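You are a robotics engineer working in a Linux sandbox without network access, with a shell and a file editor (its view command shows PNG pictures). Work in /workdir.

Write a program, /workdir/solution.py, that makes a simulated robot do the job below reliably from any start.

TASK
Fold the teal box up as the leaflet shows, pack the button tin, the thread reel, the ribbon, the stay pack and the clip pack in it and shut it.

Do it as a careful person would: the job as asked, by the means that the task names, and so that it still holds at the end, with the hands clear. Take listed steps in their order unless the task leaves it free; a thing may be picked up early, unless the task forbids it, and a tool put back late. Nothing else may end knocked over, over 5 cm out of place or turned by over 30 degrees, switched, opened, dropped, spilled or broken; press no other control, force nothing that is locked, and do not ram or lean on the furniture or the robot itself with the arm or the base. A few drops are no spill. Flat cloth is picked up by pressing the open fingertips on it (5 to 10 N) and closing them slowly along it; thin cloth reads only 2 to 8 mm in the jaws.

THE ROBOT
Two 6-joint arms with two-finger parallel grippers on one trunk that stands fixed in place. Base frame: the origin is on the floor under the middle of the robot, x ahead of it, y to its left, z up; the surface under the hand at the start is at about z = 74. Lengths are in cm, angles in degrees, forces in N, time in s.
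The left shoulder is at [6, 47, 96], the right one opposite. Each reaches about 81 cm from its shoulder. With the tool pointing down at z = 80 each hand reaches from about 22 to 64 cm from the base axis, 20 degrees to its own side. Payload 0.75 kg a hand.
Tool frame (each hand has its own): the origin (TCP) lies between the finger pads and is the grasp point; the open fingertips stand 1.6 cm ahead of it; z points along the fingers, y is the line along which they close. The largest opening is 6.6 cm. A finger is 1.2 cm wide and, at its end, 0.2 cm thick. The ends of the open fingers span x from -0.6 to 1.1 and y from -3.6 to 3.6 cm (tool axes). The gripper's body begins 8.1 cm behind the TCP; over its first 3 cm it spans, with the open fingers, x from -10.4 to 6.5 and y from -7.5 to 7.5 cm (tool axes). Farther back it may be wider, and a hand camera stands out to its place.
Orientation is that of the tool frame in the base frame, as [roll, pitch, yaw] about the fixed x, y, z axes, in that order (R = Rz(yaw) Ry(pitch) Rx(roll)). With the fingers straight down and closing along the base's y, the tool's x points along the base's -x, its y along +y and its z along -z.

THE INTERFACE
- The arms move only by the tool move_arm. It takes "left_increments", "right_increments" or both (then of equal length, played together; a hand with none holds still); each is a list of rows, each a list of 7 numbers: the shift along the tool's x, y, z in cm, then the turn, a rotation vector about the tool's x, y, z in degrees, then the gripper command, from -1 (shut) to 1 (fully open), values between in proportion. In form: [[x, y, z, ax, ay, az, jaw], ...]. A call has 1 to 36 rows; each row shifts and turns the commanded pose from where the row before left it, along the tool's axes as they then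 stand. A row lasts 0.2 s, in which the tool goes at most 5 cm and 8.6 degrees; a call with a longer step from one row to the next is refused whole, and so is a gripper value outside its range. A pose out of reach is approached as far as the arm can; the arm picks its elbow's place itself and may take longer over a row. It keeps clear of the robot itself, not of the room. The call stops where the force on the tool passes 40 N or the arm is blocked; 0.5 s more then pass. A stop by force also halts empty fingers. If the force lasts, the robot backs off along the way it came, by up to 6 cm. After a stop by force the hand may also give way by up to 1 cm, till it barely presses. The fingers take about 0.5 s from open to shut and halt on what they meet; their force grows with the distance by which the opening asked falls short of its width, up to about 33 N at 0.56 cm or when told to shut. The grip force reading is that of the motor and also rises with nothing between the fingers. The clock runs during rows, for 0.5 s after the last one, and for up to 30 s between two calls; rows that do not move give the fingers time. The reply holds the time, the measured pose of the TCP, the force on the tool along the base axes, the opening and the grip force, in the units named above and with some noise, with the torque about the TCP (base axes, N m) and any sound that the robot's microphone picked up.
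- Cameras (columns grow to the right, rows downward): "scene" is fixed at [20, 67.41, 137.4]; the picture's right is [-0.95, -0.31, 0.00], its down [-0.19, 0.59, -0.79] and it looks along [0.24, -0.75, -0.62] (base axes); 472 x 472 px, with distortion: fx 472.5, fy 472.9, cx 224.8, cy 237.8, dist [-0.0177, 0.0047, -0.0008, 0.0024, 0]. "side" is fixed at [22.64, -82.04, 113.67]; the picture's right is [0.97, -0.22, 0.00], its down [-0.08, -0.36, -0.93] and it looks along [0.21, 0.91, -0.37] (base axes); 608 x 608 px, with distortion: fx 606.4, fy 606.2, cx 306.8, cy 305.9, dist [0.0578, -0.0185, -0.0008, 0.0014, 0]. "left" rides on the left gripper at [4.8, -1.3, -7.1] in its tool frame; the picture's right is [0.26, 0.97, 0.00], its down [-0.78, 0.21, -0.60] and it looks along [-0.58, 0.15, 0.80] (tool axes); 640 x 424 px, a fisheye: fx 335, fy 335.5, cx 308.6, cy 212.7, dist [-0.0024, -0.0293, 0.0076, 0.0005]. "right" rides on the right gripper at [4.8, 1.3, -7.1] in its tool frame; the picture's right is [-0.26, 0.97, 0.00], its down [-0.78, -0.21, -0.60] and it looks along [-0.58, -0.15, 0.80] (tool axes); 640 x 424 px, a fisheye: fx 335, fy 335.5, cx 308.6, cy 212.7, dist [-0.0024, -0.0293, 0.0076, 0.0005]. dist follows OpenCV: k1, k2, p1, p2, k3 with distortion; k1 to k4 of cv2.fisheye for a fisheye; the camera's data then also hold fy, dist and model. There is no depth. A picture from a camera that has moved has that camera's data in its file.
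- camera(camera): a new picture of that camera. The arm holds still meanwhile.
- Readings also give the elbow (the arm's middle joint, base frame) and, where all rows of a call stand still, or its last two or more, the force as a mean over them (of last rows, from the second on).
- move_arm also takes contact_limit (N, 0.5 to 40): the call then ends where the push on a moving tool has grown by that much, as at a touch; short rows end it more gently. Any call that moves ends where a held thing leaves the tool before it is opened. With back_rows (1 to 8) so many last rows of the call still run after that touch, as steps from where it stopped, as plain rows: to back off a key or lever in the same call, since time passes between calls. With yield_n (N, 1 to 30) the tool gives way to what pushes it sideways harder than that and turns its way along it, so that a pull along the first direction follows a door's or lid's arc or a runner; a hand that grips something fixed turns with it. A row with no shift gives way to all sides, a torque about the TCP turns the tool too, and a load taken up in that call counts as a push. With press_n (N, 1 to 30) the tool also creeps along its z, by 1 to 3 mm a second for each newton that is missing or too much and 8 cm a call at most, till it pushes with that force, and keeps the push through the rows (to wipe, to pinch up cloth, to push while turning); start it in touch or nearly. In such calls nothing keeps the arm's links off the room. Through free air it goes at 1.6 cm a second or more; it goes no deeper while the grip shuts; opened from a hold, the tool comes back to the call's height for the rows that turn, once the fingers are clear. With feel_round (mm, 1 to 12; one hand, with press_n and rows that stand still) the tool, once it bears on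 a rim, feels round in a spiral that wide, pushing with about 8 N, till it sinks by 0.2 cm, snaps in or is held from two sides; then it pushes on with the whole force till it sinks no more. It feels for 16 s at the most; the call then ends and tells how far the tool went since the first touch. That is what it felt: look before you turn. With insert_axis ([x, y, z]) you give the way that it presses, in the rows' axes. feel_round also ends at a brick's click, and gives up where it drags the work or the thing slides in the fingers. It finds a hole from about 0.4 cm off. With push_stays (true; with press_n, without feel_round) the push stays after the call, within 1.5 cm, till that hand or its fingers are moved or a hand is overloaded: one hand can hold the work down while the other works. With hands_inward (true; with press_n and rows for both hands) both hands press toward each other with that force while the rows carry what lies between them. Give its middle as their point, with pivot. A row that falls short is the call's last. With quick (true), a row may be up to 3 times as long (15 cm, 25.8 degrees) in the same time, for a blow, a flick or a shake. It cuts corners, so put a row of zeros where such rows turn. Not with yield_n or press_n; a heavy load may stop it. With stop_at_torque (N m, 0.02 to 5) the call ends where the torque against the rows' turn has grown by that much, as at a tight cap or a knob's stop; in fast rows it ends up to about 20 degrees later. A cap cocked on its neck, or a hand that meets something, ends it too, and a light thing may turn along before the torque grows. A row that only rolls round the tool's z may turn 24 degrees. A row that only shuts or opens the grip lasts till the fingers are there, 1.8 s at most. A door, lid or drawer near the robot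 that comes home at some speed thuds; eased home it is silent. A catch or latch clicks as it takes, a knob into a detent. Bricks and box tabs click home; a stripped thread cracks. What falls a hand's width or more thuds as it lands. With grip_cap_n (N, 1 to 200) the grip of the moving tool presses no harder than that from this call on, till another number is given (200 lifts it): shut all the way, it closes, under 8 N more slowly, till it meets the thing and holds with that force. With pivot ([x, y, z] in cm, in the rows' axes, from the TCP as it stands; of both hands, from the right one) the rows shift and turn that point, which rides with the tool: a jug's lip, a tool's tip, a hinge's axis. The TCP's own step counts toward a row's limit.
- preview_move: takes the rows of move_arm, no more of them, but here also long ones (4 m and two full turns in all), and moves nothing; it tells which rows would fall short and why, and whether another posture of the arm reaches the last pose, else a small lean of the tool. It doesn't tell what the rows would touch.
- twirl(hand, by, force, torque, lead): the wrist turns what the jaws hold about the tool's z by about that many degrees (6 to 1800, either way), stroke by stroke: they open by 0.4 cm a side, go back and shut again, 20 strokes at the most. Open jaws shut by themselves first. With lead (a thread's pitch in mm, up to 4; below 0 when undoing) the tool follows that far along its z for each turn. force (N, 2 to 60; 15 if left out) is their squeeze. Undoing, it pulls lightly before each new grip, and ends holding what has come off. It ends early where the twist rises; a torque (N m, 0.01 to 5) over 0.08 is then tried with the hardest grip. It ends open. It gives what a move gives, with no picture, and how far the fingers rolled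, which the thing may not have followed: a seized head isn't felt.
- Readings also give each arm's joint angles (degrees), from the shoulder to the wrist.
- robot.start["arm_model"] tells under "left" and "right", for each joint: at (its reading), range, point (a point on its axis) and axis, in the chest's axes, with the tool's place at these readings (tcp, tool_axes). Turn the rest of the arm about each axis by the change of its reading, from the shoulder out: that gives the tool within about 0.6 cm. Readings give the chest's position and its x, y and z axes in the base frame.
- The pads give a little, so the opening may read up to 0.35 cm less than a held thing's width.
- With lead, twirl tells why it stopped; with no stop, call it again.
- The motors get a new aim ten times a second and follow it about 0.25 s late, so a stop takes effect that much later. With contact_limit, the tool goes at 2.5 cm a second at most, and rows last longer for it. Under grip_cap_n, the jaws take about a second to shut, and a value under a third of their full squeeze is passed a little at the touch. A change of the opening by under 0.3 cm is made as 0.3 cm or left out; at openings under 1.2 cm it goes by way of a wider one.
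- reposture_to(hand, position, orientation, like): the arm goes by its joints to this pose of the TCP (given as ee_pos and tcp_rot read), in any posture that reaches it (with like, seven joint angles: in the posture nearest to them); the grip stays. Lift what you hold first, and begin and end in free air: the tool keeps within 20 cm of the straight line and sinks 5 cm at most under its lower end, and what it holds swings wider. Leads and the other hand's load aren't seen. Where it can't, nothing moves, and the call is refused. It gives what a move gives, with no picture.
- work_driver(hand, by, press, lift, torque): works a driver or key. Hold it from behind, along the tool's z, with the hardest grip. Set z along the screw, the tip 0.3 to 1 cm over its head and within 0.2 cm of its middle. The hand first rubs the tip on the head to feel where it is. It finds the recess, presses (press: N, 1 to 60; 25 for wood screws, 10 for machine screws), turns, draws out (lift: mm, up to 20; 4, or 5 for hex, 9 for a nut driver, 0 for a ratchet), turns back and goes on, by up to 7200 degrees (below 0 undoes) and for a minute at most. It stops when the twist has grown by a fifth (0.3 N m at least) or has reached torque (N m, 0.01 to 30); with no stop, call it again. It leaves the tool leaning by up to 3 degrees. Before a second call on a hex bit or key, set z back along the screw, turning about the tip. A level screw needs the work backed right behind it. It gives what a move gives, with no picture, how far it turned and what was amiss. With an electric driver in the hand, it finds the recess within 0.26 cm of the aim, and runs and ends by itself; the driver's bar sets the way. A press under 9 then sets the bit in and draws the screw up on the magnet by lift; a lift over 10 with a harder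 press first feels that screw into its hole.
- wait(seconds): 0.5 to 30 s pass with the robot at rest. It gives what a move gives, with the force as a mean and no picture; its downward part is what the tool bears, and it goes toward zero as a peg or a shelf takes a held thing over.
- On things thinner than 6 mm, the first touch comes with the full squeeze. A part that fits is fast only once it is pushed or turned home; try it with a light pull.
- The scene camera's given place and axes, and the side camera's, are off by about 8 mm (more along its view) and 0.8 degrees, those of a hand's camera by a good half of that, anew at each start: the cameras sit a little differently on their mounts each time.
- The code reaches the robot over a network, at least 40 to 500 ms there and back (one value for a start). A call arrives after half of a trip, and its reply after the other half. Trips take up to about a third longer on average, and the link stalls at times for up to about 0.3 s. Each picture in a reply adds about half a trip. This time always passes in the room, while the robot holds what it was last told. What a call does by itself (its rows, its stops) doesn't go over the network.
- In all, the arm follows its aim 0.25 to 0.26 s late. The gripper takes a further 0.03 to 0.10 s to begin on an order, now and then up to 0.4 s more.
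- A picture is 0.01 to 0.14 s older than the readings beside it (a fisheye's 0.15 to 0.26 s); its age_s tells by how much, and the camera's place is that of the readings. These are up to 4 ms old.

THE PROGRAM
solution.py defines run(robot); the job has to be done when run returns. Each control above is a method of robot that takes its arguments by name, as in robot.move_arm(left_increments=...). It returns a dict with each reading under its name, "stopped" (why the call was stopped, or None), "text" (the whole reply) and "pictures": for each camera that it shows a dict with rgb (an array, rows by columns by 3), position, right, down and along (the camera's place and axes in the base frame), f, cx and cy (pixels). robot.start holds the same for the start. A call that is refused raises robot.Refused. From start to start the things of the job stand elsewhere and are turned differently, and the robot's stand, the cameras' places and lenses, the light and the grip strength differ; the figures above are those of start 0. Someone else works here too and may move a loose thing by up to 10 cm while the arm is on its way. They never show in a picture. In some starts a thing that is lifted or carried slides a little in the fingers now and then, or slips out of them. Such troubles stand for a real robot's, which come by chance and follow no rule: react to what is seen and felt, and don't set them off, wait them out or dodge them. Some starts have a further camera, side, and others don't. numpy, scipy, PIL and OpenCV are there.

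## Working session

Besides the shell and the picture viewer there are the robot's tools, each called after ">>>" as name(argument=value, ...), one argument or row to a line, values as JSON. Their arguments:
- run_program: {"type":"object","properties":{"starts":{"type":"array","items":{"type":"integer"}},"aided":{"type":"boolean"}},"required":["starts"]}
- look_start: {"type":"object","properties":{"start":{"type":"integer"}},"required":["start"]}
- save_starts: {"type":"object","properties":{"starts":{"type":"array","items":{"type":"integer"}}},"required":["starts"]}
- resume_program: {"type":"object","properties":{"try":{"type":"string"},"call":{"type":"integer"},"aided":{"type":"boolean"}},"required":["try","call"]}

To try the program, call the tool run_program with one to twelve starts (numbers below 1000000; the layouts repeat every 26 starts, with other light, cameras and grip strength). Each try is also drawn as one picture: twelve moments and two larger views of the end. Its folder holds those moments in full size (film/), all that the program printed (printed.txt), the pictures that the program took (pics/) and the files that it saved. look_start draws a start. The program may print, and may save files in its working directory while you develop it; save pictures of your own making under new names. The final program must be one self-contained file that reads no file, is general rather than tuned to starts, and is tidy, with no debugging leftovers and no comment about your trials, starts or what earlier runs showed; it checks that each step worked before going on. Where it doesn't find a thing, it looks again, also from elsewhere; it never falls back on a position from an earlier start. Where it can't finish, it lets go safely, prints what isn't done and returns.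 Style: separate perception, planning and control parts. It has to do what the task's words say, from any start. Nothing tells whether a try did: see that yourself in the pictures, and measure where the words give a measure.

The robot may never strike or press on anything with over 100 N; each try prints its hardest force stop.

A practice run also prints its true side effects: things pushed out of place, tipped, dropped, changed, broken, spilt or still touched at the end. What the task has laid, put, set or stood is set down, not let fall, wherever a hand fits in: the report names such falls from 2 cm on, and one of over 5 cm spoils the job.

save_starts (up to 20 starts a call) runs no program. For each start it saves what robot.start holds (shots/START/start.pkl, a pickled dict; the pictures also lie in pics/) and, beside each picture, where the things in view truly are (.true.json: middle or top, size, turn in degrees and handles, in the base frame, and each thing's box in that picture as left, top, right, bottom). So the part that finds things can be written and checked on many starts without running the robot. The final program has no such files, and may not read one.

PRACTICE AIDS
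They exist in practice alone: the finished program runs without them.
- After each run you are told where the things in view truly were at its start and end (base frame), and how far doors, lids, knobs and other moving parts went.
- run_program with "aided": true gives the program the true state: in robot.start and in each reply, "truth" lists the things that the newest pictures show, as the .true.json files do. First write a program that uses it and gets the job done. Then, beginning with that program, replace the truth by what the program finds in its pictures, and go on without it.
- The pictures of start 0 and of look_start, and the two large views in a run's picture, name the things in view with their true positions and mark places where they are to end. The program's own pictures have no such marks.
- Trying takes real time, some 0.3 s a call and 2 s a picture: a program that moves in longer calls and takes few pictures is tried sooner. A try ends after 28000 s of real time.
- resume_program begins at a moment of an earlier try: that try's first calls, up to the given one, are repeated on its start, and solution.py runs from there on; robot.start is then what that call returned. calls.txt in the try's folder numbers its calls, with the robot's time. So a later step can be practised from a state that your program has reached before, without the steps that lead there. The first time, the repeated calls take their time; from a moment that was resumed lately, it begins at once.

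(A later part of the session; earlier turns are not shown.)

```bash
cd /workdir; cat src/dev_fold.py
```

```text
def jaw_of(w):
    return float(np.clip(w / 3.3 - 1, -1, 1)) if w > 1.2 else -1.0


class Crease:
    """A hinge line on the table seen end-on: u runs inward, z up."""

    def __init__(self, B, point, inward, length, side, slant=0):
        u = np.array([*inward, 0.0])
        self.T = B @ pose(np.array([u, np.cross([0, 0, 1], u), [0, 0, 1]]).T, [*point, 0])
        self.length, self.side, self.slant = length, side, slant

    def hand(self, u, z, tilt, w, finger=1):
        """Tool pose with the inner (1) or outer (-1) fingertip at (u, z), pointing outward by tilt."""
        s = self.side
        R = rot([0, tilt, 0]) @ rot([self.slant, 0, 0]) @ np.array([[0, s, 0], [s, 0, 0], [0, 0, -1.0]])
        return self.T @ tip_at(R, [u, 0, z], (0.36 - 0.49 * np.sign(self.slant * s), finger * s * w / 2, 1.6))

    def tips(self, T, w):
        return apply(inv(self.T) @ T, [[0.36, k * self.side * w / 2, 1.6] for k in (1, -1)])[:, [0, 2]]

    def point(self, angle, r, d=0.15):
        c, s = np.cos(np.radians(angle)), np.sin(np.radians(angle))
        return np.array([-r * c - d * s, 0.15 + r * s - d * c])

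    def width(self, a, tilt, angle):
        """Opening at which the outer finger touches the panel, the inner tip being pinned at a."""
        t = np.radians(tilt)
        out, up = np.array([-np.cos(t), np.sin(t)]), np.array([np.sin(t), np.cos(t)])
        pts = np.array([self.point(angle, r) for r in np.linspace(0, self.length, 91)]) - [a, 0.3 + 0.2 * np.sin(t)]
        h = pts @ up
        ok = h >= min(0, h.max())
        return (pts @ out - 0.092 * h)[ok].max(), h[-1]


def stroke_plan(cr, a, start, top, max_tilt):
    """(tilt, opening, angle) along a stroke: the edge rides on the pad, then slides up it."""
    h0 = cr.width(a, -2, start)[1]
    out = []
    for angle in np.linspace(start, top, int((top - start) / 4) + 2)[1:]:
        e = cr.point(angle, cr.length) - [a, 0.3]
        tilt = np.degrees(np.arctan2(e[1], -e[0]) - np.arcsin(np.clip(h0 / np.linalg.norm(e), -1, 1)))
        if out:
            tilt = max(tilt, out[-1][0] + 1.2)
        if tilt > max_tilt:
            if angle - max_tilt < 58:
                break
            tilt = max_tilt
        out.append((tilt, cr.width(a, tilt, angle)[0], angle))
    return out


def pin(arm, cr, a, force=20):
    arm.to(cr.hand(a, 0.9, -2.4, 6.6), 1, step=1.0)
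    arm.learn()
    rows = arm.rows(arm.line([cr.hand(a, 0.3, -2.4, 6.6)], step=0.3))
    arm.point = np.array([0.36, cr.side * 3.3, 1.6])
    for k in (0.5, 1):
        arm.force = k * (np.array([0, 0, -force]))
        rows += arm.rows([arm.goal])
    arm.rig.play({arm.side: rows})


def stroke(g, arm, cr, a, start, top, name, cap):
    width = lambda: g.r[arm.side + '_width']
    force = lambda: g.r[arm.side + '_gripper_force']
    ang = lambda: g.things().get('teal box ' + name, {}).get('now')
    z = lambda t: 0.3 + 0.2 * np.sin(np.radians(max(t, 0)))
    w0 = cr.width(a, -2.4, start)[0]
    follow(arm, [(cr.hand(a, 0.3, -2.4, w), w0 - 1) for w in np.linspace(6.6, w0 - 0.15, 3 + int(6.6 - w0))[1:]], grip_cap_n=cap)
    w1, f1, a1 = width(), force(), ang()
    plan = stroke_plan(cr, a, start, top, 33)
    if plan[-1][2] < top:
        plan = stroke_plan(cr, a, start, top, 43)
    d = np.clip(w1 - w0, -0.6, 0.2)
    path = [(cr.hand(a, z(t), t, w + d * (1 - i / len(plan))), max(1.3, w + d * (1 - i / len(plan)) - 1.0)) for i, (t, w, _) in enumerate(plan)]
    follow(arm, path)
    t, w, an = plan[-1]
    print(' ', name, 'a %.1f w0 %.2f/%.2f f%.0f' % (a, w0, w1, f1), a1, '-> tilt %.0f w %.2f/%.2f f%.0f ang %.0f/%s' % (t, w, width(), force(), an, ang()), cr.tips(arm.now(), width())[0], end=' ')
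    n = max(5, int(t / 6), int((6.6 - w) / 0.6))
    follow(arm, [(cr.hand(a, z(tt), tt, ww), ww) for tt, ww in zip(np.interp(np.arange(1, n + 1), [0, 2, n], [t, t, 0]), np.interp(np.arange(1, n + 1), [0, n], [w + 0.3, 6.6]))])
    th = g.things()['teal box']
    print('kept', ang(), th['centre'][:2], th['yaw'], g.r['t'])
    return an


def unpin(arm, cr, a, z=1.2):
    arm.force = np.zeros(3)
    arm.point = np.array([0.36, 0, 1.6])
    arm.to(cr.hand(a, z + 1.2 * arm.stale, -2.4, 6.6), step=0.5)
    if arm.stale:
        arm.sync()


def together(g, paths, jaws={}, **kw):
    n = max(len(p) for p in paths.values())
    return g.play({a.side: a.rows(list(p) + [p[-1] if len(p) else a.goal] * (n - len(p)), jaws.get(a)) for a, p in paths.items()}, **kw)


def yaw_of(T):
    return np.degrees(np.arctan2(T[1, 0], T[0, 0]))


def drag(g, B, goal, force=5):
    grips = {g.L: (tool(-75, 25, 0), (0, 18)), g.R: (tool(60, 42, 0), (0, -10))}
    def at(a, T, z):
        R, p = grips[a]
        return tip_at(R, apply(T, [*p, 0.3 + z]), (0.85, 0, 1.6))
    together(g, {a: a.swing(at(a, B, 8)) for a in grips}, {a: -1 for a in grips})
    for z in (0.8, 0):
        together(g, {a: a.line([at(a, B, z)], step=1.2 if z else 0.4) for a in grips})
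        if z:
            for a in grips: a.learn()
    n = int(max(np.linalg.norm(at(a, B, 0)[:3, 3] - at(a, goal, 0)[:3, 3]) for a in grips) / 0.8) + 2
    Ts = [pose(rot([0, 0, yaw_of(B) + (yaw_of(goal) - yaw_of(B)) * k]), B[:3, 3] + (goal[:3, 3] - B[:3, 3]) * k) for k in np.linspace(0, 1, n + 1)]
    rows = {}
    for a in grips:
        a.force = np.array([0, 0, -force], float)
        rows[a.side] = a.rows([a.goal] * 2)
        for T0, T1 in zip(Ts, Ts[1:]):
            d = at(a, T1, 0)[:3, 3] - at(a, T0, 0)[:3, 3]
            a.force = force * (0.5 * d / (np.linalg.norm(d) + 0.02) - [0, 0, 1])
            rows[a.side] += a.rows([a.ik(at(a, T1, 0))])
    g.play(rows)
    print('drag err', [a.err() for a in grips])
    for a in grips:
        a.force = np.zeros(3)
        a.goal = a.q()
    together(g, {a: a.line([pose(None, (0, 0, z)) @ a.now() for z in (0.5, 8)]) for a in grips})


def fold_side(g, arm, k, y):
    name, ln = ('left side', 'right side')[k > 0], 4.51
    make = lambda: Crease(g.box(), (9.65 * k, y), (-k, 0), ln, -k)
    arm.fly(make().hand(1.5, 7, -2, 6.6), 1)
    for _ in range(7):
        cr, r = make(), g.things()['teal box ' + name]['now']
        a = min(3.2, 6.6 - 0.55 - ln * np.cos(np.radians(r)))
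        pin(arm, cr, a, 24 if r < 3 else 21)
        an = stroke(g, arm, cr, a, r, 30 if r < 3 else 146, name, 17 if r < 3 else 8)
        unpin(arm, cr, a)
        if an > 140 and g.things()['teal box ' + name]['now'] > 70:
            break
    unpin(arm, cr, a, 7)


def hold(g, arm, p, R, force=14):
    at = lambda z: tip_at(R, apply(g.box(), [*p, 0.3 + z]), (0.85, 0, 1.6))
    arm.fly(at(7), -1)
    arm.to(at(0.7), step=1.2); arm.learn()
    arm.to(at(0), step=0.4)
    arm.press([0, 0, -force])


def let_go(arm, z=8):
    arm.force = np.zeros(3)
    arm.goal = arm.q()
    arm.to([pose(None, (0, 0, h)) @ arm.now() for h in (0.5, z)])


def follow(arm, path, **kw):
    rows = []
    for T, w in path:
        arm.point[1] = np.sign(arm.point[1]) * w / 2
        rows += arm.rows([arm.ik(T)], jaw_of(w))
    return arm.rig.play({arm.side: rows}, **kw)


def twist_ear(g, arm, kx, ky, top=157, r=4.2, z=2.5):
    name = ('left ', 'right ')[kx > 0] + ('front', 'back')[ky > 0] + ' ear'
    B = g.box()
    def at(ph, sg, u=0, zz=z):
        e = np.array([-kx * np.sin(np.radians(ph)), ky * np.cos(np.radians(ph)), 0])
        return B @ tip_at(aim([0, 0, -1], sg * e), np.array([(9.65 - u) * kx, 7.32 * ky, zz]) + r * e)
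    sg = min((1, -1), key=lambda s: max(abs(arm.kin.ik(at(ph, s))[5] - arm.dq[5]) for ph in np.linspace(0, top, 17)))
    rep = lambda: print('  ', name, [g.things().get('teal box ' + n, {}).get('now') for n in (name, name.split()[0] + ' side')], g.things()['teal box']['centre'], g.things()['teal box']['yaw'],
                        'q2 %.0f' % arm.q()[2], g.r['t'])
    arm.fly(at(0, sg, -0.9, 8), jaw_of(4.5))
    arm.to(at(0, sg, -0.9), step=1.5)
    arm.to(at(0, sg, -0.1), -1, step=0.25, grip_cap_n=200)
    b = 0.586 * top - 7.5
    arm.to([at(ph, sg, -0.1) for ph in np.linspace(0, top, 21)[1:]], turn=8, hold=6)
    rep()
    arm.to([at(ph, sg, -0.1) for ph in np.linspace(top, b, 10)[1:]], turn=8)
    arm.to(at(b, sg, -0.1, z + 0.3), jaw_of(3), step=0.1)
    arm.to(at(b, sg, -0.2, 9), step=2)
    rep()


def angles(g, *names):
    return [g.things().get('teal box ' + n, {}).get('now') for n in names]


def front_state(g, arm, cr):
    th = g.things()['teal box']
    w = g.r[arm.side + '_width']
    print(*angles(g, 'front wall', 'wall top', 'inner wall'), 'ears', *angles(g, 'left front ear', 'right front ear'), 'sides', *angles(g, 'left side', 'right side'),
          '|', *th['centre'], th['yaw'], cr.tips(arm.now(), w)[0], 'w', w, g.r[arm.side + '_gripper_force'])


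def lift_inner(g, arm):
    for _ in range(3):
        cr = Crease(g.box(), (0, -12.5), (0, 1), 4.55, 1)
        if not _:
            arm.fly(cr.hand(1.5, 9, -2, 6.6), 1)
            g.snap(arm.side)
        wt, iw = angles(g, 'wall top', 'inner wall')
        r = wt + iw
        if r > 11:
            break
        pin(arm, cr, 1.5, 24)
        stroke(g, arm, cr, 1.5, r, r + 42, 'inner wall', 17 if r < 3 else 10)
        unpin(arm, cr, 1.5)
        front_state(g, arm, cr)
    unpin(arm, cr, 1.5, 7)


def raise_front(g, arm, chunk=4):
    cr = Crease(g.box(), (0, -7.66), (0, 1), 9.4, 1)
    arm.fly(cr.hand(-11, 5, -40, 6.6, -1), 1)
    arm.to(cr.hand(-10.5, 0.7, -40, 6.6, -1)); arm.learn()
    path = [(cr.hand(u, 0.2, -40, 6.6, -1), 6.6) for u in (-10.2, -9.7, -9.2, -8.7)]
    for al in np.arange(5, 101, 5):
        r = np.interp(al, [0, 25, 60], [8.7, 7.7, 7.4])
        w = np.interp(al, [15, 50], [6.6, 3])
        path.append((cr.hand(-r * np.cos(np.radians(al)), 0.15 + r * np.sin(np.radians(al)), -40, w, -1), w))
    for i in range(0, len(path), chunk):
        follow(arm, path[i:i + chunk])
        front_state(g, arm, cr)
    follow(arm, path[-2:11:-1])
    arm.to(cr.hand(-10, 9, -40, 3, -1))
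    front_state(g, arm, cr)


def chain_point(fw, bend, s, off=0.0):
    """Point on the inner wall, s from its hinge and off outside of its mid-plane, in the front crease's frame."""
    d = lambda a: np.array([-np.cos(np.radians(a)), np.sin(np.radians(a))])
    return np.array([0, 0.15]) + 4.51 * d(fw) + 0.66 * d(fw + 0.38 * bend) + s * d(fw + bend) + off * d(fw + bend - 90)


def twist_inner(g, arm, fw_low=12, top=27):
    cr = Crease(g.box(), (0, -7.66), (0, 1), 9.4, 1)
    fw, wt, iw = angles(g, 'front wall', 'wall top', 'inner wall')
    def at(fw, bend, s=2.2, slack=0):
        return cr.hand(*chain_point(fw, bend, s), fw + bend - 90 + slack, 0)
    b = wt + iw
    arm.fly(at(fw, b, 7), jaw_of(3.5))
    arm.to(at(fw, b))
    arm.to(at(fw, b), -1, hold=1, grip_cap_n=200)
    front_state(g, arm, cr)
    end = 90 + top - 6 - fw_low
    for k0, k1 in ((0, 0.5), (0.5, 1)):
        arm.to([at(fw + (fw_low - fw) * k, b + (end - b) * k, slack=6 * min(1, 3 * k)) for k in np.linspace(k0, k1, 6)[1:]], turn=5)
        front_state(g, arm, cr)
    rest = 0.586 * end - 15
    arm.to([at(fw_low + (fw - 5 - fw_low) * k, end + (rest - end) * k, slack=6 * (1 - k)) for k in np.linspace(0, 1, 8)[1:]], turn=5)
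    front_state(g, arm, cr)
    arm.to(at(fw - 5, rest, 2.6), jaw_of(3.5), step=0.2)
    arm.to(at(fw - 5, rest, 7))
    front_state(g, arm, cr)


def roll_front(g, arm, s=3.0, push=7):
    cr = Crease(g.box(), (0, -7.66), (0, 1), 9.4, 1)
    fw, wt, iw = angles(g, 'front wall', 'wall top', 'inner wall')
    b = wt + iw
    u, z = chain_point(fw, b, s, 1.5)
    arm.fly(cr.hand(u - 2, z + 4, -30, 6.6), 1)
    arm.to(cr.hand(u, z, -30, 6.6)); arm.learn()
    arm.point = np.array([0.36, 3.3, 1.6])
    keys = np.array([[fw, b, -30, 0], [86, 28, -20, 0.5], [90, 60, -10, 1], [90, 95, 0, 1], [88, 135, 0, 1], [90, 172, 0, 1]])
    def go(ks, close):
        rows = []
        for k in ks:
            f, bb, t, m = [np.interp(k, range(len(keys)), c) for c in keys.T]
            p = chain_point(f, bb, s, 0.2)
            w = max(p[0] + 0.2, min(6.6, arm.jaw * 3.3 + 3.3 - 1.0)) if close else 6.6
            d = np.radians(f + bb + 90)
            arm.force = cr.T[:3, :3] @ [-np.cos(d) * (bb < 95), 0, np.sin(d)] * push * m
            arm.point[1] = w / 2
            rows += arm.rows([arm.ik(cr.hand(*p, t, w))], jaw_of(w))
        g.play({arm.side: rows}, grip_cap_n=200)
        print(p, end=' ')
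        front_state(g, arm, cr)
        return p
    for ks in (np.linspace(0, 1, 9), np.linspace(1, 2, 5), np.linspace(2, 3, 5), np.linspace(3, 3.7, 5)):
        go(ks[1:], False)
    if cr.tips(arm.now(), 6.6)[0, 1] > 4.7:
        return
    def at(path):
        follow(arm, [(cr.hand(u, z, 0, w), j) for u, z, w, j in path])
        front_state(g, arm, cr)
    at([(3.0, z, w, w) for z, w in zip(np.linspace(3.3, 0.7, 7), (5.6, 4.6, 3.6, 3.3, 3.3, 3.3, 3.3))])
    arm.force = np.zeros(3)
    at([(w - 0.15, 0.7, w, w) for w in (3.0, 2.7, 2.4)])
    at([(w - 0.15, 0.7, w, w) for w in (2.0, 1.6)])
    at([(w - 0.15, 0.7, w, 0) for w in (1.3, 1.0, 1.0, 1.0)])
    g.snap('scene')
    follow(arm, [(cr.hand(0.83 + 1.5, 0.9, 0, 4), 4)] * 2 + [(cr.hand(0.83 + 1.5, h, 0, 4), 4) for h in (2, 3.5, 5, 6.5, 8)])
    front_state(g, arm, cr)


def overfold(g, arm, cr, name, top, dwell=0, a=4.5, r=3.0):
    ang = lambda: angles(g, name)[0]
    pin(arm, cr, a, 20)
    path = []
    for angle in np.linspace(70, top, 16):
        e = np.array([a, 0.4]) - cr.point(angle, r * np.interp(angle, [70, 110], [0.2, 1]))
        t, w = np.degrees(np.arctan2(-e[1], e[0])), min(6.6, np.linalg.norm(e))
        path.append((cr.hand(a, 0.3 + 0.2 * np.sin(np.radians(t)), t, w), w))
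    follow(arm, path, grip_cap_n=200)
    out = [ang(), g.r[arm.side + '_gripper_force']]
    if dwell:
        g.r = g.robot.wait(seconds=dwell)
        out += [ang(), *angles(g, name.split()[0] + ' front ear', name.split()[0] + ' back ear')]
    follow(arm, path[-2::-2] + [(cr.hand(a, 0.3, -2.4, 6.6), 6.6)])
    print('overfold', name, top, dwell, out, 'kept', ang(), g.things()['teal box']['centre'], g.r['t'])
    unpin(arm, cr, a)


def tab_state(g, tag):
    fw, wt, iw = angles(g, 'front wall', 'wall top', 'inner wall')
    d = lambda a: np.array([-np.cos(np.radians(a)), np.sin(np.radians(a))])
    p = np.array([0, 0.15]) + 4.51 * d(fw) + 0.66 * d(fw + wt) + 4.53 * d(fw + wt + iw)
    print(tag, fw, wt, iw, 'tab %.3f %.3f' % (p[0], p[1] - 0.15 * abs(d(fw + wt + iw)[0])), 'w', g.r['right_width'], g.r['right_gripper_force'], g.things()['teal box']['centre'])


def fold_panel(g, arm, name, point, inward, ln, side, top, cap=17, slant=0):
    make = lambda: Crease(g.box(), point, inward, ln, side, slant)
    arm.fly(make().hand(1.5, 7, -2, 6.6), 1)
    for _ in range(7):
        cr, r = make(), angles(g, name)[0]
        a = min(3.2, 6.6 - 0.55 - ln * np.cos(np.radians(r)))
        pin(arm, cr, a, 24 if r < 3 else 21)
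        an = stroke(g, arm, cr, a, r, 26 if r < 3 else min(top, 146), name, cap if r < 3 else 8)
        unpin(arm, cr, a)
        cap += 3
        if an >= min(top, 140) - 1 and angles(g, name)[0] > 45:
            break
    if top > 146:
        overfold(g, arm, make(), name, top, 2, r=ln * 0.7)
        a = 4.5
    unpin(arm, cr, a, 7)
```

```bash
cd /workdir; cat src/dev_lid.py; cat exp/e25.py; echo ------; cat exp/e11.py; echo -----; cat exp/e16.py; echo -----; cat exp/e17.py; cat mk.sh mke.sh
```

```text
def heading(a):
    """Unit vector in the (y, z) plane of a back panel raised by a."""
    return np.array([np.cos(np.radians(a)), np.sin(np.radians(a))])


def lid_point(bw, lid, s, off=0.0):
    """Point s from the lid's hinge, off outside of its mid-plane; (u, z) in the back crease's frame."""
    return np.array([0, 0.15]) + 4.49 * heading(bw) + s * heading(bw + lid) + off * heading(bw + lid - 90)


def flap_point(bw, lid, flap, b, off=0.0):
    return lid_point(bw, lid, 14.35) + b * heading(bw + lid + flap) + off * heading(bw + lid + flap - 90)


def lid_state(g, tag=''):
    th = g.things()['teal box']
    print(tag, 'BW/L/F', *angles(g, 'back wall', 'lid', 'lid flap'), 'W', *angles(g, 'left lid wing', 'right lid wing'), 'E', *angles(g, 'left back ear', 'right back ear'),
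          'S', *angles(g, 'left side', 'right side'), '|', *th['centre'], th['yaw'], th.get('tilt'), g.r['t'])


def hold_front(g, arm, force=16, x=0):
    B = g.box()
    R = B[:3, :3] @ tool(110, 55, 0)
    at = lambda z: tip_at(R, apply(B, [x, -7.35, 4.78 + z]), (0.85, 0, 1.6))
    arm.fly(at(5), -1)
    arm.to(at(0.7), step=1.2); arm.learn()
    arm.to(at(0), step=0.4)
    arm.press([0, 0, -force])


def lift_lid(g, arm, top=75):
    cr = Crease(g.box(), (0, 7.66), (0, 1), 0, 1)
    f = angles(g, 'lid flap')[0]
    def at(al, b=1.2):
        return cr.hand(*flap_point(0.56 * al, 0.44 * al, f, b), max(90 - f - al, -45), 0)
    arm.fly(at(0, 7), jaw_of(3.5))
    arm.to(at(0))
    arm.to(at(0), -1, hold=1, grip_cap_n=200)
    lid_state(g, 'grip %.2f' % g.r['left_width'])
    for a0 in (0, 25, 50):
        arm.to([at(a) for a in np.linspace(a0, a0 + 25, 6)[1:]], turn=6)
        pass
    arm.to([at(a) for a in np.linspace(top, 32, 7)[1:]], turn=8)
    pass
    arm.to(at(32, 1.6), jaw_of(4), step=0.15)
    arm.to(at(32, 8))
    lid_state(g, 'rest')


def straddle(cr, tilt, back=0.0, z=2.6):
    return cr.hand(0.15 + back, z, tilt, 6.6, 1)


def push_lid(g, arm):
    cr = Crease(g.box(), (0, 7.66), (0, 1), 0, 1)
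    bw, lid = angles(g, 'back wall', 'lid')
    def at(bw, lid, s, off=0.2, tilt=68, w=6.6):
        p = lid_point(bw, lid, s, off)
        p[1] = max(p[1], 8.2)
        return cr.hand(*p, tilt, w, -1)
    arm.fly(pose(None, (0, 0, 10)) @ at(bw, lid, 19, 3), 1)
    arm.to([at(bw, lid, 19, 3), at(bw, lid, 13, 1.5)], step=2)
    lid_state(g, 'under')
    for b, l, s in ((35, 15, 12), (55, 18, 9), (75, 22, 6)):
        arm.to(at(b, l, s))
        pass
    arm.to(straddle(cr, 68), step=0.7)
    lid_state(g, 'straddle')
    return cr


def tuck_flap(g, L, R, cr, top=112):
    B = g.box()
    Rr = B[:3, :3] @ tool(115, 55, 0)
    def at(u, z):
        return tip_at(Rr, apply(cr.T, [u, 0, z]), (-0.13, 0, 1.6))
    on = lambda lid, f, b=1.6: at(*flap_point(90, lid, f, b, 0.2))
    tilt = lambda lid: 44 - (lid - 53.8) / 1.55
    L.to(straddle(cr, tilt(68), 0.1), turn=3)
    lid_state(g, 68)
    R.press([0, 0, 0]); R.goal = R.q()
    R.to(pose(None, (0, 0, 0.5)) @ R.now(), hold=1)
    lid_state(g, 'off')
    R.to([at(-17.5, 7), on(68, 15)]); R.learn()
    lid_state(g, 'ready')
    R.to([on(68, f) for f in np.linspace(20, top, 9)], step=0.4)
    lid_state(g, 'pushed')
    ls = np.linspace(68, 79.5, 8)[1:]
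    together(g, {L: [L.ik(straddle(cr, tilt(l), 0.1)) for l in ls], R: [R.ik(on(l, top)) for l in ls]})
    lid_state(g, 'in')
    g.snap('scene')
    R.to([at(-15.5, 6.3), at(-16, 10)], step=0.7)
    lid_state(g, 'left')
    Rr = B[:3, :3] @ tool(115, 35, 0)
    at = lambda u, z: tip_at(Rr, apply(cr.T, [u, 0, z]), (0.85, 0, 1.6))
    R.to([at(-13, 9.5), at(-13, 7.5)])
    for z in (6.5, 5.5, 5.0, 4.8, 4.6, 4.4, 4.0):
        R.to(at(-13, z), step=0.3)
        lid_state(g, 'z %.1f %.2f' % (z, R.err()[2]))
    L.to(pose(None, B[:3, :3] @ [0, 3, 4]) @ L.now())
    lid_state(g, 'L off')
    R.to(at(-13, 10), step=0.7)
    lid_state(g, 'R off')
    g.r = g.robot.wait(seconds=5)
    lid_state(g, 'end')

def work(g):
    L, R = g.L, g.R
    g.resume()
    hold_front(g, R)
    lift_lid(g, L)
    cr = push_lid(g, L)
    tip = lambda: cr.tips(L.now(), g.r['left_width']).ravel()
    def servo(T, n=2):
        L.to(T, step=0.3, turn=3)
        for _ in range(n):
            L.bias += np.clip(L.q() - L.goal, -2, 2) * 0.8
            L.run([L.goal], hold=1)
    servo(straddle(cr, 38, 0.5), 1)
    lid_state(g, 'servo %s %s' % (tip(), L.bias))
    L.bias[0] = 0; L.run([L.goal] * 2, hold=1)
    lid_state(g, 'slack %s' % tip())
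    R.press([0, 0, 0]); R.goal = R.q()
    R.to(pose(None, (0, 0, 0.6)) @ R.now(), hold=2)
    R.to(pose(None, cr.T[:3, :3] @ [-3.5, 0, 0.2]) @ R.now())
    lid_state(g, 'back %s' % tip())
    servo(straddle(cr, 34, 0.4, 2.4), 1)
    lid_state(g, 'down %s' % tip())
    B = g.box()
    c2 = Crease(B, (0, 0), (0, 1), 0, 1)
    Rr = B[:3, :3] @ tool(110, 55, 0)
    at = lambda u, z: tip_at(Rr, apply(c2.T, [u, 0, z]), (-0.13, 0, 1.6))
    rt = lambda: apply(inv(c2.T) @ R.now(), [-0.13, 0, 1.6])
    R.to([at(-10.5, 7.0), at(-9.5, 7.0)]); R.learn()
    lid_state(g, 'ready %s' % rt())
    for u, z in ((-7.2, 6.8), (-6.3, 6.7), (-5.5, 6.6)):
        R.to(at(u, z), step=0.3)
        lid_state(g, 'pushed %s %s' % (tip(), rt()))
    together(g, {L: L.line([straddle(cr, 30, 0.3, 1.9)], step=0.15), R: R.line([at(-5.5, 5.8)], step=0.25)})
    lid_state(g, 'in %s %s' % (tip(), rt()))
    g.snap('scene')
    R.to([at(-8.5, 6.5), at(-10, 9)], step=0.7)
    lid_state(g, 'left')
    Rr = B[:3, :3] @ tool(115, 35, 0)
    at = lambda u, z: tip_at(Rr, apply(c2.T, [u, 0, z]), (0.85, 0, 1.6))
    R.to([at(-9, 11), at(-5.3, 9.5), at(-5.3, 7.5)])
    for z in (6.0, 5.0, 4.6, 4.2):
        R.to(at(-5.3, z), step=0.3)
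        lid_state(g, 'z %.1f %.2f' % (z, R.err()[2]))
    L.to(pose(None, B[:3, :3] @ [0, 3, 4]) @ L.now())
    lid_state(g, 'L off')
    R.to(at(-5.3, 12), step=0.7)
    lid_state(g, 'R off')
    g.r = g.robot.wait(seconds=10)
    lid_state(g, 'end')
------

def work(g):
    L, R = g.L, g.R
    B = pose(rot([0, 0, -2.07]), [39.86, 4.31, 74])
    g.preset(B, 1)
    L.fly(pose(tool(-50, 25, 0), [36, 16, 92]))
    drag(g, B, pose(None, [42, 17.5, 74])); g.say('dragged')
    R.fly(pose(tool(50, 25, 0), [34, -15, 90]))
    fold_side(g, L, -1, 4)
    g.snap('left')
    fold_side(g, L, 1, 5)
    g.snap('left')
    print('calls', g.calls)
    hold(g, R, (0, -15), tool(55, 40, 0))
    twist_ear(g, L, 1, 1)
    g.snap('left'); g.snap('scene')
    twist_ear(g, L, -1, 1)
    g.snap('left'); g.snap('scene')
    let_go(R)
-----

def work(g):
    L, R = g.L, g.R
    g.resume()
    drag(g, g.box(), pose(rot([0, 0, -20]), [36.5, 2.3, 74])); g.say('dragged')
    hold(g, L, (0, 17), tool(-70, 30, 0))
    twist_ear(g, R, 1, -1)
    let_go(L)
    g.snap('scene')
    print('calls', g.calls)
    lift_inner(g, R)
    R.fly(Crease(g.box(), (0, -7.66), (0, 1), 9.4, 1).hand(-11, 8, -40, 6.6, -1), 1)
    hold(g, L, (0, 0.5), g.box()[:3, :3] @ tool(-90, 42, 0), 22)
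    raise_front(g, R, 8)
    let_go(L)
    g.snap('scene')
    print('calls', g.calls)
    L.to(pose(None, (0, 8, 3)) @ L.now())
    hold(g, L, (0, 15), g.box()[:3, :3] @ tool(-70, 30, 0), 20)
    roll_front(g, R)
    g.snap('scene'); g.snap('right')
-----

def work(g):
    L, R = g.L, g.R
    g.resume()
    L.to(pose(None, (0, 8, 3)) @ L.now())
    hold(g, L, (0, 15), g.box()[:3, :3] @ tool(-70, 30, 0), 20)
    roll_front(g, R)
    g.snap('scene'); g.snap('right')
#!/bin/bash
cat "$@" > /workdir/solution.py && python3 -m py_compile /workdir/solution.py
#!/bin/bash
cd /workdir; ./mk.sh src/a_geom.py src/dev_ctl.py src/dev_kin.py src/dev_flat.py src/dev_rig.py src/dev_fold.py src/dev_lid.py "$@"
```

```bash
cd /workdir; for e in 12 13 14 15 18 19 20; do echo "--- e$e"; cat exp/e$e.py; done
```

```text
--- e12

def work(g):
    L, R = g.L, g.R
    B = g.box()
    g.preset(B, 1)
    z = lambda t: 0.3 + 0.2 * np.sin(np.radians(max(t, 0)))
    for name, k, cap, P in (('left side', -1, 9, 20), ('right side', 1, 15, 24)):
        ang = lambda: g.things()['teal box ' + name]['now']
        cr = Crease(g.box(), (9.65 * k, 4), (-k, 0), 4.51, -k)
        a = 1.5
        L.fly(cr.hand(a, 5, -2.2, 6.6))
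        pin(L, cr, a, P)
        follow(L, [(cr.hand(a, 0.3, -2.2, w), 0) for w in (6.3, 5.9)], grip_cap_n=cap)
        plan = stroke_plan(cr, a, 0, 36, 33)
        for t, w, an in plan:
            follow(L, [(cr.hand(a, z(t), t, w - 0.1), w - 1)])
            w = g.r['left_width']
            tp = cr.tips(L.now(), w)
            print('%.1f %.1f' % (t, an), ang(), w, g.r['left_gripper_force'], tp.ravel(), 'seat %.2f' % (tp[1, 1] - cr.point(ang(), 4.51)[1]), g.things()['teal box']['centre'][0])
        follow(L, [(cr.hand(a, z(t), t, w), w) for w in (6, 6.6)])
        unpin(L, cr, a, 5)
        print('kept', ang())
--- e13

def work(g):
    L, R = g.L, g.R
    g.preset(g.box(), 1, sync=False)
    R.to(pose(None, (-1, -2, 1.5)) @ R.now(), 1, hold=3, step=0.5)
    g.resume()
    R.fly(Crease(g.box(), (0, -7.66), (0, 1), 9.4, 1).hand(-11, 8, -40, 6.6, -1), 1)
    g.snap('scene')
    print('calls', g.calls)
    hold(g, L, (0, 0.5), g.box()[:3, :3] @ tool(-90, 42, 0), 22)
    raise_front(g, R)
    g.snap('scene'); g.snap('right')
--- e14

def work(g):
    L, R = g.L, g.R
    g.resume()
    L.to(pose(None, (0, 8, 3)) @ L.now())
    hold(g, L, (0, 16), g.box()[:3, :3] @ tool(-70, 30, 0), 20)
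    twist_inner(g, R)
    print(g.calls)
    roll_front(g, R)
    g.snap('scene'); g.snap('right')
--- e15

def work(g):
    L, R = g.L, g.R
    g.resume()
    for k, y, tests in ((1, 5, ((130, 0), (130, 5), (130, 20), (150, 1))), (-1, 4, ((150, 0), (170, 0), (170, 5)))):
        name = ('left side', 'right side')[k > 0]
        make = lambda: Crease(g.box(), (9.65 * k, y), (-k, 0), 4.51, -k)
        L.fly(make().hand(4.5, 7, -2, 6.6), 1)
        for top, dwell in tests:
            overfold(g, L, make(), name, top, dwell)
        unpin(L, make(), 4.5, 7)
--- e18

def work(g):
    L, R = g.L, g.R
    g.resume()
    cr = Crease(g.box(), (0, -7.66), (0, 1), 9.4, 1)
    at = lambda z: g.box() @ tip_at(tool(90, 10, 0), [0, -7.15, z])
    R.fly(at(8), -1)
    R.to(at(5.6), step=0.6); R.learn()
    R.to(at(4.9), step=0.3)
    for F in (5, 10, 15, 20, 25, 30):
        R.press([0, 0, -F])
        tab_state(g, '%d %s' % (F, apply(inv(g.box()) @ R.now(), [0.36, 0, 1.6])))
    let_go(R, 4)
    tab_state(g, 'off')
    g.r = g.robot.wait(seconds=10)
    tab_state(g, 'later')
--- e19

def work(g):
    L, R = g.L, g.R
    g.resume()
    R.fly(pose(tool(50, 25, 0), [32, -15, 90]), 1)
    L.to(pose(None, (0, 0, 3)) @ L.now(), 1)
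    fold_panel(g, L, 'lid flap', (0, 26.5), (0, -1), 3.47, -1, 108, 22)
    fold_panel(g, L, 'right lid wing', (9.2, 20), (-1, 0), 3.65, -1, 160)
    fold_panel(g, L, 'left lid wing', (-9.2, 20), (1, 0), 3.65, 1, 160)
    g.snap('scene')
--- e20

def work(g):
    L, R = g.L, g.R
    g.resume()
    fold_panel(g, L, 'right lid wing', (9.2, 20), (-1, 0), 3.65, -1, 160, 20, slant=-20)
    fold_panel(g, L, 'left lid wing', (-9.2, 20), (1, 0), 3.65, 1, 160, 20)
    L.fly(pose(tool(-50, 25, 0), [30, 36, 92]))
    g.snap('scene')
```

View /workdir/start0/pics/000_scene.png

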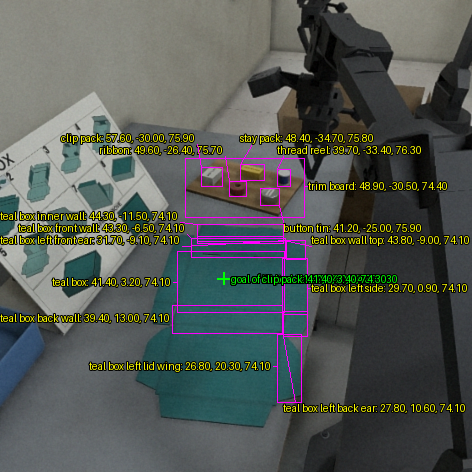

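```bash
cd /workdir; ls runs | tail -32 | tr '\n' ' '; ls runs/047_start1 runs/048_start1; for r in 039 040 041 042 043 044 045 046 047 048; do echo "== $r"; tail -12 runs/${r}_start1/printed.txt | cut -c1-200; done
```

```text
026_start1 027_start1 028_start1 029_start1 030_start1 031_start1 032_start1 033_start1 034_start1 035_start1 036_start1 037_start1 038_start1 039_start1 040_start1 041_start1 042_start1 043_start1 044_start1 045_start1 046_start1 047_start1 048_start1 049_start1 050_start1 051_start1 052_start1 053_start1 054_start1 055_start1 056_start1 057_start1 runs/047_start1:
calls.txt
film
film.png
log.pkl
pics
printed.txt
solution.py

runs/048_start1:
calls.txt
film
film.png
log.pkl
printed.txt
solution.py
== 039
[0.8  8.13] 85.8 5.3 22.6 ears 89.0 88.9 sides 85.4 84.5 | 38.7 6.9 74.5 -20.0 [0.89 8.44] w 6.53 0.0
[2.75 6.94] 91.6 19.9 35.0 ears 104.6 102.2 sides 85.4 84.5 | 38.7 6.9 74.1 -20.0 [2.5  6.92] w 6.5 0.0
[3.39 5.13] 90.8 52.8 35.7 ears 95.3 96.1 sides 85.4 84.5 | 38.7 6.9 74.1 -20.0 [3.28 5.32] w 6.6 0.5
[3.02 3.72] 90.7 62.2 45.4 ears 95.4 95.4 sides 85.4 84.5 | 38.7 6.9 74.1 -20.0 [3.24 4.39] w 6.6 0.5
88.4 96.9 54.4 ears 89.5 89.5 sides 85.4 84.5 | 38.7 6.9 74.1 -20.0 [3.   0.65] w 3.3 1.6
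88.6 96.3 62.2 ears 89.5 89.5 sides 85.4 84.5 | 38.7 6.9 74.2 -20.0 [2.56 0.63] w 2.51 3.3
88.5 80.5 86.0 ears 89.5 89.5 sides 85.4 84.5 | 38.7 6.9 74.3 -20.0 [1.97 0.92] w 1.88 13.7
89.9 71.6 108.6 ears 89.6 89.6 sides 85.4 84.5 | 38.7 7.0 74.2 -20.0 [0.97 0.72] w 0.82 25.5
89.7 70.0 108.0 ears 89.6 89.6 sides 85.4 84.5 | 38.7 7.0 74.2 -20.0 [2.45 8.  ] w 4.03 0.2
== 040
right_ee_pos: [36.11, 0.25, 84.56]
right_tcp_rot: [-178.4, 14.0, -107.5]
right_ft_force: [1.2, 1.4, -6.4]
right_torque: [0.25, -0.08, -0.07]
right_width: 0.0
right_gripper_force: 20.0
right_joint angles: [56.7, 39.1, 0.0, 73.6, 2.8, 53.5, -17.1]
right_elbow: [18.89, -27.3, 115.49]
right joints allow a turn about the tool's z of: [190.0, -150.0]
chest position: [-0.01, -0.01, 96.0]
chest axes: [[1.0, 0.0, 0.0], [0.0, 1.0, 0.0], [0.0, 0.0, 1.0]]
stops so far: 1, the hardest at 46 N
== 041
Traceback (most recent call last):
  File "solution.py", line 516, in run
    work(g)
    ~~~~^^^
  File "solution.py", line 846, in work
    print(g.r['taken'])
          ~~~^^^^^^^^^
KeyError: 'taken'

== 042
    ~~~~^^^
  File "solution.py", line 861, in work
    R.fly(g.box() @ tip_at(tool(-60, 25, 0), [4, -3, 3]) if 0 else cr.hand(2.5, 6, 20, 0), 1)
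    ~~~~~^^^^^^^^^^^^^^^^^^^^^^^^^^^^^^^^^^^^^^^^^^^^^^^^^^^^^^^^^^^^^^^^^^^^^^^^^^^^^^^^^^^^
  File "solution.py", line 354, in fly
    self.run(self.swing(T), jaw, hold=1)
             ~~~~~~~~~~^^^
  File "solution.py", line 318, in swing
    qs = [self.goal + (q1 - self.goal) * i / n for i in range(n + 1)]
                       ~~~^~~~~~~~~~~
TypeError: unsupported operand type(s) for -: 'NoneType' and 'float'

== 043
 t404  | box [38.5, 7.2, 74.2] -20.0 0 | WT70.0 IW107.8 FW89.7 RFE89.6 LBE84.0 RBE84.6 LS89.8 RS89.6 LFE89.6
[('stops so far', '1, the hardest at 46 N')]
{'name': 'teal box', 'centre': [38.5, 7.2, 74.2], 'size': [19.3, 15.3, 0.3], 'yaw': -20.0, 'tilt': 0, 'foot_top_z': [74.0, 74.3]}
{'name': 'teal box wall top', 'centre': [36.0, 0.3, 78.8], 'moves': 'turns', 'axis': [-0.94, 0.34, 0.0], 'pivot': [35.9, -0.1, 78.7], 'now': 70.0, 'shut_open': [90.0, 0.0]}
{'name': 'teal box inner wall', 'centre': [36.1, 0.6, 76.7], 'handles': [[36.1, 0.7, 75.3]], 'moves': 'turns', 'axis': [-0.94, 0.34, 0.0], 'pivot': [36.1, 0.5, 78.9], 'now': 107.8, 'shut_open': [90.0,
== 044
== 045
15 88.5 85.0 79.0 tab 1.900 0.368 w 2.05 13.4 [38.7, 6.9, 74.4] [] []
17 88.6 78.6 89.0 tab 1.614 0.370 w 1.78 13.9 [38.7, 6.9, 74.4] [] []
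19 89.0 73.1 98.6 tab 1.281 0.367 w 1.49 15.2 [38.7, 6.9, 74.4] [] []
22 89.9 71.5 108.7 tab 0.610 0.340 w 0.82 20.2 [38.7, 6.9, 74.3] [] []
26 89.9 71.7 108.5 tab 0.610 0.338 w 0.82 20.0 [38.7, 6.9, 74.3] [] []
200 89.9 71.7 108.5 tab 0.610 0.338 w 0.82 20.6 [38.7, 6.9, 74.3] [] []
14 89.9 71.7 108.5 tab 0.610 0.338 w 0.82 20.3 [38.7, 6.9, 74.3] [] []
10 89.9 71.8 108.4 tab 0.611 0.337 w 0.82 20.1 [38.7, 6.9, 74.3] [] []
7 89.9 71.8 108.4 tab 0.611 0.337 w 0.82 20.2 [38.7, 6.9, 74.3] [] []
5 89.9 71.8 108.4 tab 0.611 0.337 w 0.82 19.9 [38.7, 6.9, 74.3] [] []
3 89.9 71.8 108.4 tab 0.611 0.337 w 0.82 20.2 [38.7, 6.9, 74.3] [] []
1.5 89.9 71.9 108.3 tab 0.611 0.336 w 0.82 20.1 [38.7, 6.9, 74.3] [] []
== 046
1.20 [1.09 0.31] [42.1, 16.3, 74.1]
1.08 [0.95 0.32] [42.1, 16.3, 74.1]
0.96 [0.8  0.32] [42.1, 16.3, 74.2]
0.84 [0.76 0.3 ] [42.1, 16.4, 74.2]
0.72 [0.59 0.13] [42.0, 16.4, 74.2]
0.60 [0.47 0.31] [42.0, 16.4, 74.2]
0.48 [0.39 0.33] [42.0, 16.4, 74.2]
0.36 [0.21 0.32] [42.0, 16.4, 74.2]
0.24 [0.26 0.31] [42.0, 16.5, 74.2]
0.12 [0.12 0.3 ] [42.0, 16.5, 74.2]
== 047
6 89.7 69.8 107.9 tab 0.800 0.359 w 1.06 4.9 [38.4, 6.8, 74.2]
 open 89.0 72.0 99.4 tab 1.301 0.383 w 1.52 1.9 [38.4, 6.7, 74.2]
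9 89.2 71.7 101.0 tab 1.199 0.370 w 1.35 6.9 [38.5, 6.8, 74.2]
 open 89.0 73.2 98.2 tab 1.305 0.369 w 1.49 2.4 [38.5, 6.8, 74.2]
12 89.1 72.2 100.2 tab 1.224 0.369 w 1.39 9.7 [38.5, 6.8, 74.2]
 open 88.9 73.4 96.6 tab 1.414 0.386 w 1.58 2.7 [38.4, 6.7, 74.2]
16 90.0 70.5 109.6 tab 0.614 0.350 w 0.86 15.7 [38.6, 7.0, 74.2]
 open 88.9 71.5 98.0 tab 1.446 0.413 w 1.62 2.0 [38.5, 6.7, 74.2]
tilt 0 89.7 70.0 107.6 tab 0.809 0.357 w 0.99 19.4 [38.8, 6.7, 74.5]
tilt 5 90.1 72.9 107.3 tab 0.615 0.322 w 0.86 16.2 [38.8, 6.8, 74.6]
tilt 9 90.5 76.7 103.7 tab 0.612 0.274 w 0.89 26.3 [38.8, 6.9, 74.6]
 open 89.5 76.6 102.2 tab 0.736 0.286 w 1.98 0.1 [38.8, 6.9, 74.2]
== 048
5 [ 0.09 -7.2   4.96] 89.5 80.5 98.5 tab 0.729 0.242 w 0.0 21.4 [38.8, 6.9, 74.2]
   !! 440.1 ['heard: click, click']
10 [ 0.1  -7.19  4.97] 89.5 80.5 98.5 tab 0.729 0.242 w 0.0 21.5 [38.8, 6.9, 74.2]
15 [ 0.09 -7.2   4.97] 89.5 80.5 98.5 tab 0.729 0.242 w 0.0 20.5 [38.8, 6.9, 74.2]
20 [ 0.1  -7.28  4.99] 89.4 80.8 98.2 tab 0.730 0.240 w 0.0 21.6 [38.8, 6.9, 74.2]
25 [ 0.1  -7.25  4.97] 89.4 81.1 97.9 tab 0.730 0.236 w 0.0 21.3 [38.8, 6.9, 74.2]
30 [ 0.1  -7.34  4.98] 89.4 81.9 97.1 tab 0.732 0.227 w 0.0 21.3 [38.8, 6.9, 74.3]
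off 89.4 82.5 96.5 tab 0.733 0.220 w 0.0 20.7 [38.8, 6.9, 74.2]
later 89.4 82.5 96.5 tab 0.733 0.220 w 0.0 21.5 [38.8, 6.9, 74.2]
```

```bash
cd /workdir; for r in 047 048; do sed -n '/^def work/,$p' runs/${r}_start1/solution.py; done; head -c 1500 runs/049_start1/printed.txt; echo; cat runs/050_start1/printed.txt | cut -c1-190 | head -30; cat runs/057_start1/printed.txt | cut -c1-220
```

```text
def work(g):
    L, R = g.L, g.R
    g.resume()
    cr = Crease(g.box(), (0, -7.66), (0, 1), 9.4, 1)
    at = lambda z, t=0: cr.hand(0.33, z, t, 0)
    R.fly(at(8), jaw_of(2))
    R.to(at(1.6), step=1.2); R.learn()
    for cap in (6, 9, 12, 16):
        R.to(at(1.6), -1, hold=10, grip_cap_n=cap)
        tab_state(g, cap)
        R.to(at(1.6), jaw_of(1.6), hold=2)
        tab_state(g, ' open')
    R.to(at(1.6, -5))
    R.to(at(1.6, -5), -1, hold=2, grip_cap_n=200)
    for t in (0, 5, 9):
        R.to(at(1.6, t), turn=2)
        tab_state(g, 'tilt %d' % t)
    R.to(at(1.6, 3), jaw_of(2), hold=2)
    tab_state(g, ' open')
    R.to(at(8))
def work(g):
    L, R = g.L, g.R
    g.resume()
    cr = Crease(g.box(), (0, -7.66), (0, 1), 9.4, 1)
    at = lambda z: g.box() @ tip_at(tool(90, 10, 0), [0, -7.15, z])
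    R.fly(at(8), -1)
    R.to(at(5.6), step=0.6); R.learn()
    R.to(at(4.9), step=0.3)
    for F in (5, 10, 15, 20, 25, 30):
        R.press([0, 0, -F])
        tab_state(g, '%d %s' % (F, apply(inv(g.box()) @ R.now(), [0.36, 0, 1.6])))
    let_go(R, 4)
    tab_state(g, 'off')
    g.r = g.robot.wait(seconds=10)
    tab_state(g, 'later')
  lid flap a 2.6 w0 6.06/6.11 f21 0.2 -> tilt 13 w 5.90/4.85 f0 ang 26/5.2 [1.98 0.37] kept 5.2 [38.7, 6.7] -20.0 475.7
  lid flap a 2.6 w0 6.03/6.20 f6 5.3 -> tilt 41 w 4.54/4.69 f7 ang 80/77.6 [2.55 0.44] kept 37.7 [38.7, 6.7] -20.0 487.4
  lid flap a 3.2 w0 5.76/5.68 f4 41.7 -> tilt 24 w 3.17/2.38 f5 ang 108/135.3 [3.2  0.39] kept 67.3 [38.6, 6.7] -20.0 499.1
  right lid wing a 2.4 w0 6.06/6.27 f16 1.1 -> tilt 14 w 5.89/4.82 f0 ang 26/7.7 [2.16 0.33] kept 7.7 [38.3, 6.8] -20.0 517.1
  right lid wing a 2.4 w0 6.01/5.81 f7 8.0 -> tilt 41 w 4.60/4.55 f5 ang 79/73.8 [2.47 0.45]    !! 528.4 ["left hand out of reach, approached as far as the arm can: row 3 (row 3: the arm can't take that pose from this posture; short by 0.7 cm and 7.0 degrees)"]
 604, in stroke
    follow(arm, [(cr.hand(a, z(tt), tt, ww), ww) for tt, ww in zip(np.interp(np.arange(1, n + 1), [0, 2, n], [t, t, 0]), np.interp(np.arange(1, n + 1), [0, n], [w + 0.3, 6.6]))])
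    ~~~~~~^^^^^^^^^^^^^^^^^^^^^^^^^^^^^^^^^^^^^^^^^^^^^^^^^^^^^^^^^^^^^^^^^^^^^^^^^^^^^^^^^^^^^^^^^^^^^^^^^^^^^^^^^^^^^^^^^^^^^^^^^^^^^^^^^^^^^^^^^^^^^^^^^^^^^^^^^^^^^^^^^^^^^^^^
  File "solution.py", line 689, in follow
    return arm.rig.play({arm.side: rows}, **kw)
           ~~~~~~~~~~~~^^^^^^^^^^^^^^^^^^^^^^^^
  File "solution.py", line 430, in play
    raise ValueError('short')
ValueError: short


  right lid wing a 2.4 w0 6.06/5.84 f18 1.1 -> tilt 14 w 5.89/4.65 f0 ang 26/2.4 [1.75 0.51] kept 2.4 [38.0, 6.7] -19.0 518.4
  right lid wing a 2.4 w0 6.05/5.58 f15 3.6 -> tilt 12 w 5.89/5.18 f12 ang 26/23.6 [1.93 0.49] kept 5.4 [37.4, 6.8] -18.0 527.3
  right lid wing a 2.4 w0 6.03/6.17 f5 5.8 -> tilt 41 w 4.71/3.50 f0 ang 76/5.9 [2.44 0.55] kept 5.9 [37.1, 6.9] -18.0 539.6
  right lid wing a 2.4 w0 6.03/6.20 f6 6.3 -> tilt 41 w 4.70/3.46 f0 ang 76/6.0 [2.42 0.56] kept 6.0 [37.0, 6.9] -18.0 551.5
  right lid wing a 2.4 w0 6.02/6.20 f7 6.6 -> tilt 41 w 4.70/4.75 f5 ang 76/76.5 [2.52 0.59] kept 36.5 [36.8, 7.0] -18.0 563.5
  right lid wing a 3.1 w0 5.85/5.94 f5 38.2 -> tilt 33 w 1.82/1.29 f0 ang 146/159.8 [3.2  0.53] kept 84.4 [36.5, 7.0] -18.0 577.1
overfold right lid wing 160 2 [162.2, 0.1, 162.2, None, 84.4] kept 94.2 [36.1, 6.9, 74.1] 591.1
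  left lid wing a 2.4 w0 6.06/5.78 f21 0.6 -> tilt 14 w 5.89/4.65 f0 ang 26/7.0 [1.52 0.34]    !! 606.5 ['stopped in row 1 (left hand): the force on the tool passed its limit at 52 N (the re
kept 7.0 [36.3, 6.8] -18.0 606.5
  left lid wing a 2.4 w0 6.02/5.84 f6 7.2 -> tilt 41 w 4.61/4.52 f6 ang 78/77.2 [2.24 0.41] kept 36.8 [36.5, 6.6] -18.0 619.6
  left lid wing a 3.1 w0 5.85/5.78 f5 38.4 -> tilt 33 w 1.83/1.35 f0 ang 146/157.2 [3.01 0.36] kept 82.9 [36.5, 6.6] -18.0 633.2
overfold left lid wing 160 2 [157.2, 0.1, 157.2, 89.6, 83.9] kept 91.3 [36.5, 6.7, 74.2] 646.7
grip 0.20 BW/L/F -0.0 -0.0 66.3 W 91.3 94.1 E 83.9 84.4 S 89.0 88.8 | 36.5 6.7 74.1 -18.0 0 668.9
rest BW/L/F -0.0 -0.3 67.4 W 91.3 94.1 E 83.9 85.3 S 89.0 88.8 | 36.5 6.8 74.2 -18.0 0 683.3
under BW/L/F -0.0 0.1 69.1 W 91.3 94.1 E 83.9 85.3 S 89.0 88.8 | 36.5 6.8 74.2 -18.0 0 690.3
straddle BW/L/F 90.6 16.2 69.1 W 91.3 94.1 E 90.1 90.1 S 89.0 88.9 | 36.5 6.8 74.3 -18.0 1 697.1
servo [ 0.63  2.89 -4.57  6.92] [-1.12 -0.11 -0.17  0.    0.05 -0.1 ] BW/L/F 90.6 64.7 67.4 W 91.3 94.1 E 90.1 90.1 S 89.0 88.9 | 36.5 6.8 74.1 -18.0 0 701.0
slack [ 0.63  2.88 -4.59  6.92] BW/L/F 90.5 64.7 67.4 W 91.3 94.1 E 90.0 90.0 S 89.0 88.9 | 36.5 6.8 74.1 -18.0 0 702.4
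back [ 0.62  2.92 -4.6   6.96] BW/L/F 90.5 64.1 67.3 W 91.3 94.1 E 90.0 90.0 S 89.0 88.9 | 36.5 6.8 74.1 -18.0 0 706.2
down [ 0.65  2.67 -4.83  6.35] BW/L/F 90.5 71.5 67.3 W 91.3 94.1 E 90.0 90.0 S 89.0 88.9 | 36.5 6.8 74.1 -18.0 0 708.5
ready [-9.48 -0.02  6.95] BW/L/F 90.5 71.4 67.3 W 91.3 94.1 E 90.0 90.0 S 89.0 88.9 | 36.5 6.8 74.1 -18.0 0 709.6
pushed [ 0.65  2.69 -4.83  6.37] [-7.39 -0.08  6.61] BW/L/F 90.5 71.3 82.2 W 91.3 94.1 E 90.0 90.0 S 89.0 88.9 | 36.5 6.8 74.1 -18.0 0 712.0
pushed [ 0.68  2.67 -4.81  6.34] [-6.36 -0.17  6.63] BW/L/F 89.5 74.7 85.7 W 91.3 94.1 E 89.5 89.5 S 89.0 88.9 | 36.7 7.3 74.1 -17.0 0 713.5
pushed [ 0.85  2.67 -4.64  6.33] [-5.74 -0.28  6.43] BW/L/F 86.7 77.9 96.7 W 91.3 94.1 E 89.3 89.3 S 89.0 88.9 | 36.7 7.4 74.1 -18.0 0 714.9
in [ 1.03  1.84 -4.68  5.15] [-5.48 -0.25  5.79] BW/L/F 87.2 89.1 89.5 W 91.3 93.5 E 89.3 89.3 S 89.0 88.9 | 36.8 7.6 74.1 -17.0 0 716.6
left BW/L/F 87.2 90.0 88.9 W 91.3 93.5 E 89.3 89.3 S 89.0 88.9 | 36.3 7.2 74.1 -18.0 0 719.8
z 6.0 -0.15 BW/L/F 87.2 90.1 88.8 W 91.3 93.5 E 89.3 89.3 S 89.0 88.9 | 36.3 7.2 74.1 -18.0 0 724.4
z 5.0 0.07 BW/L/F 87.1 92.3 87.2 W 91.3 93.5 E 89.4 89.3 S 89.0 89.0 | 36.3 7.3 74.1 -18.0 0 726.0
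z 4.6 0.01 BW/L/F 87.7 93.6 86.1 W 91.3 93.5 E 90.0 90.0 S 89.0 89.3 | 36.3 7.3 74.1 -18.0 0 727.1
z 4.2 0.09 BW/L/F 87.4 95.2 84.4 W 91.3 93.5 E 89.6 89.6 S 89.0 89.6 | 36.3 7.3 74.1 -18.0 0 728.3
L off BW/L/F 87.4 95.3 84.4 W 91.3 93.5 E 89.5 89.5 S 89.0 89.7 | 36.3 7.3 74.1 -18.0 0 729.9
R off BW/L/F 87.4 95.2 84.4 W 90.9 93.5 E 89.5 89.5 S 89.0 89.7 | 36.3 7.2 74.1 -18.0 0 733.0
end BW/L/F 87.4 95.2 84.4 W 90.9 93.5 E 89.5 89.5 S 89.0 89.7 | 36.3 7.2 74.1 -18.0 0 743.7
```

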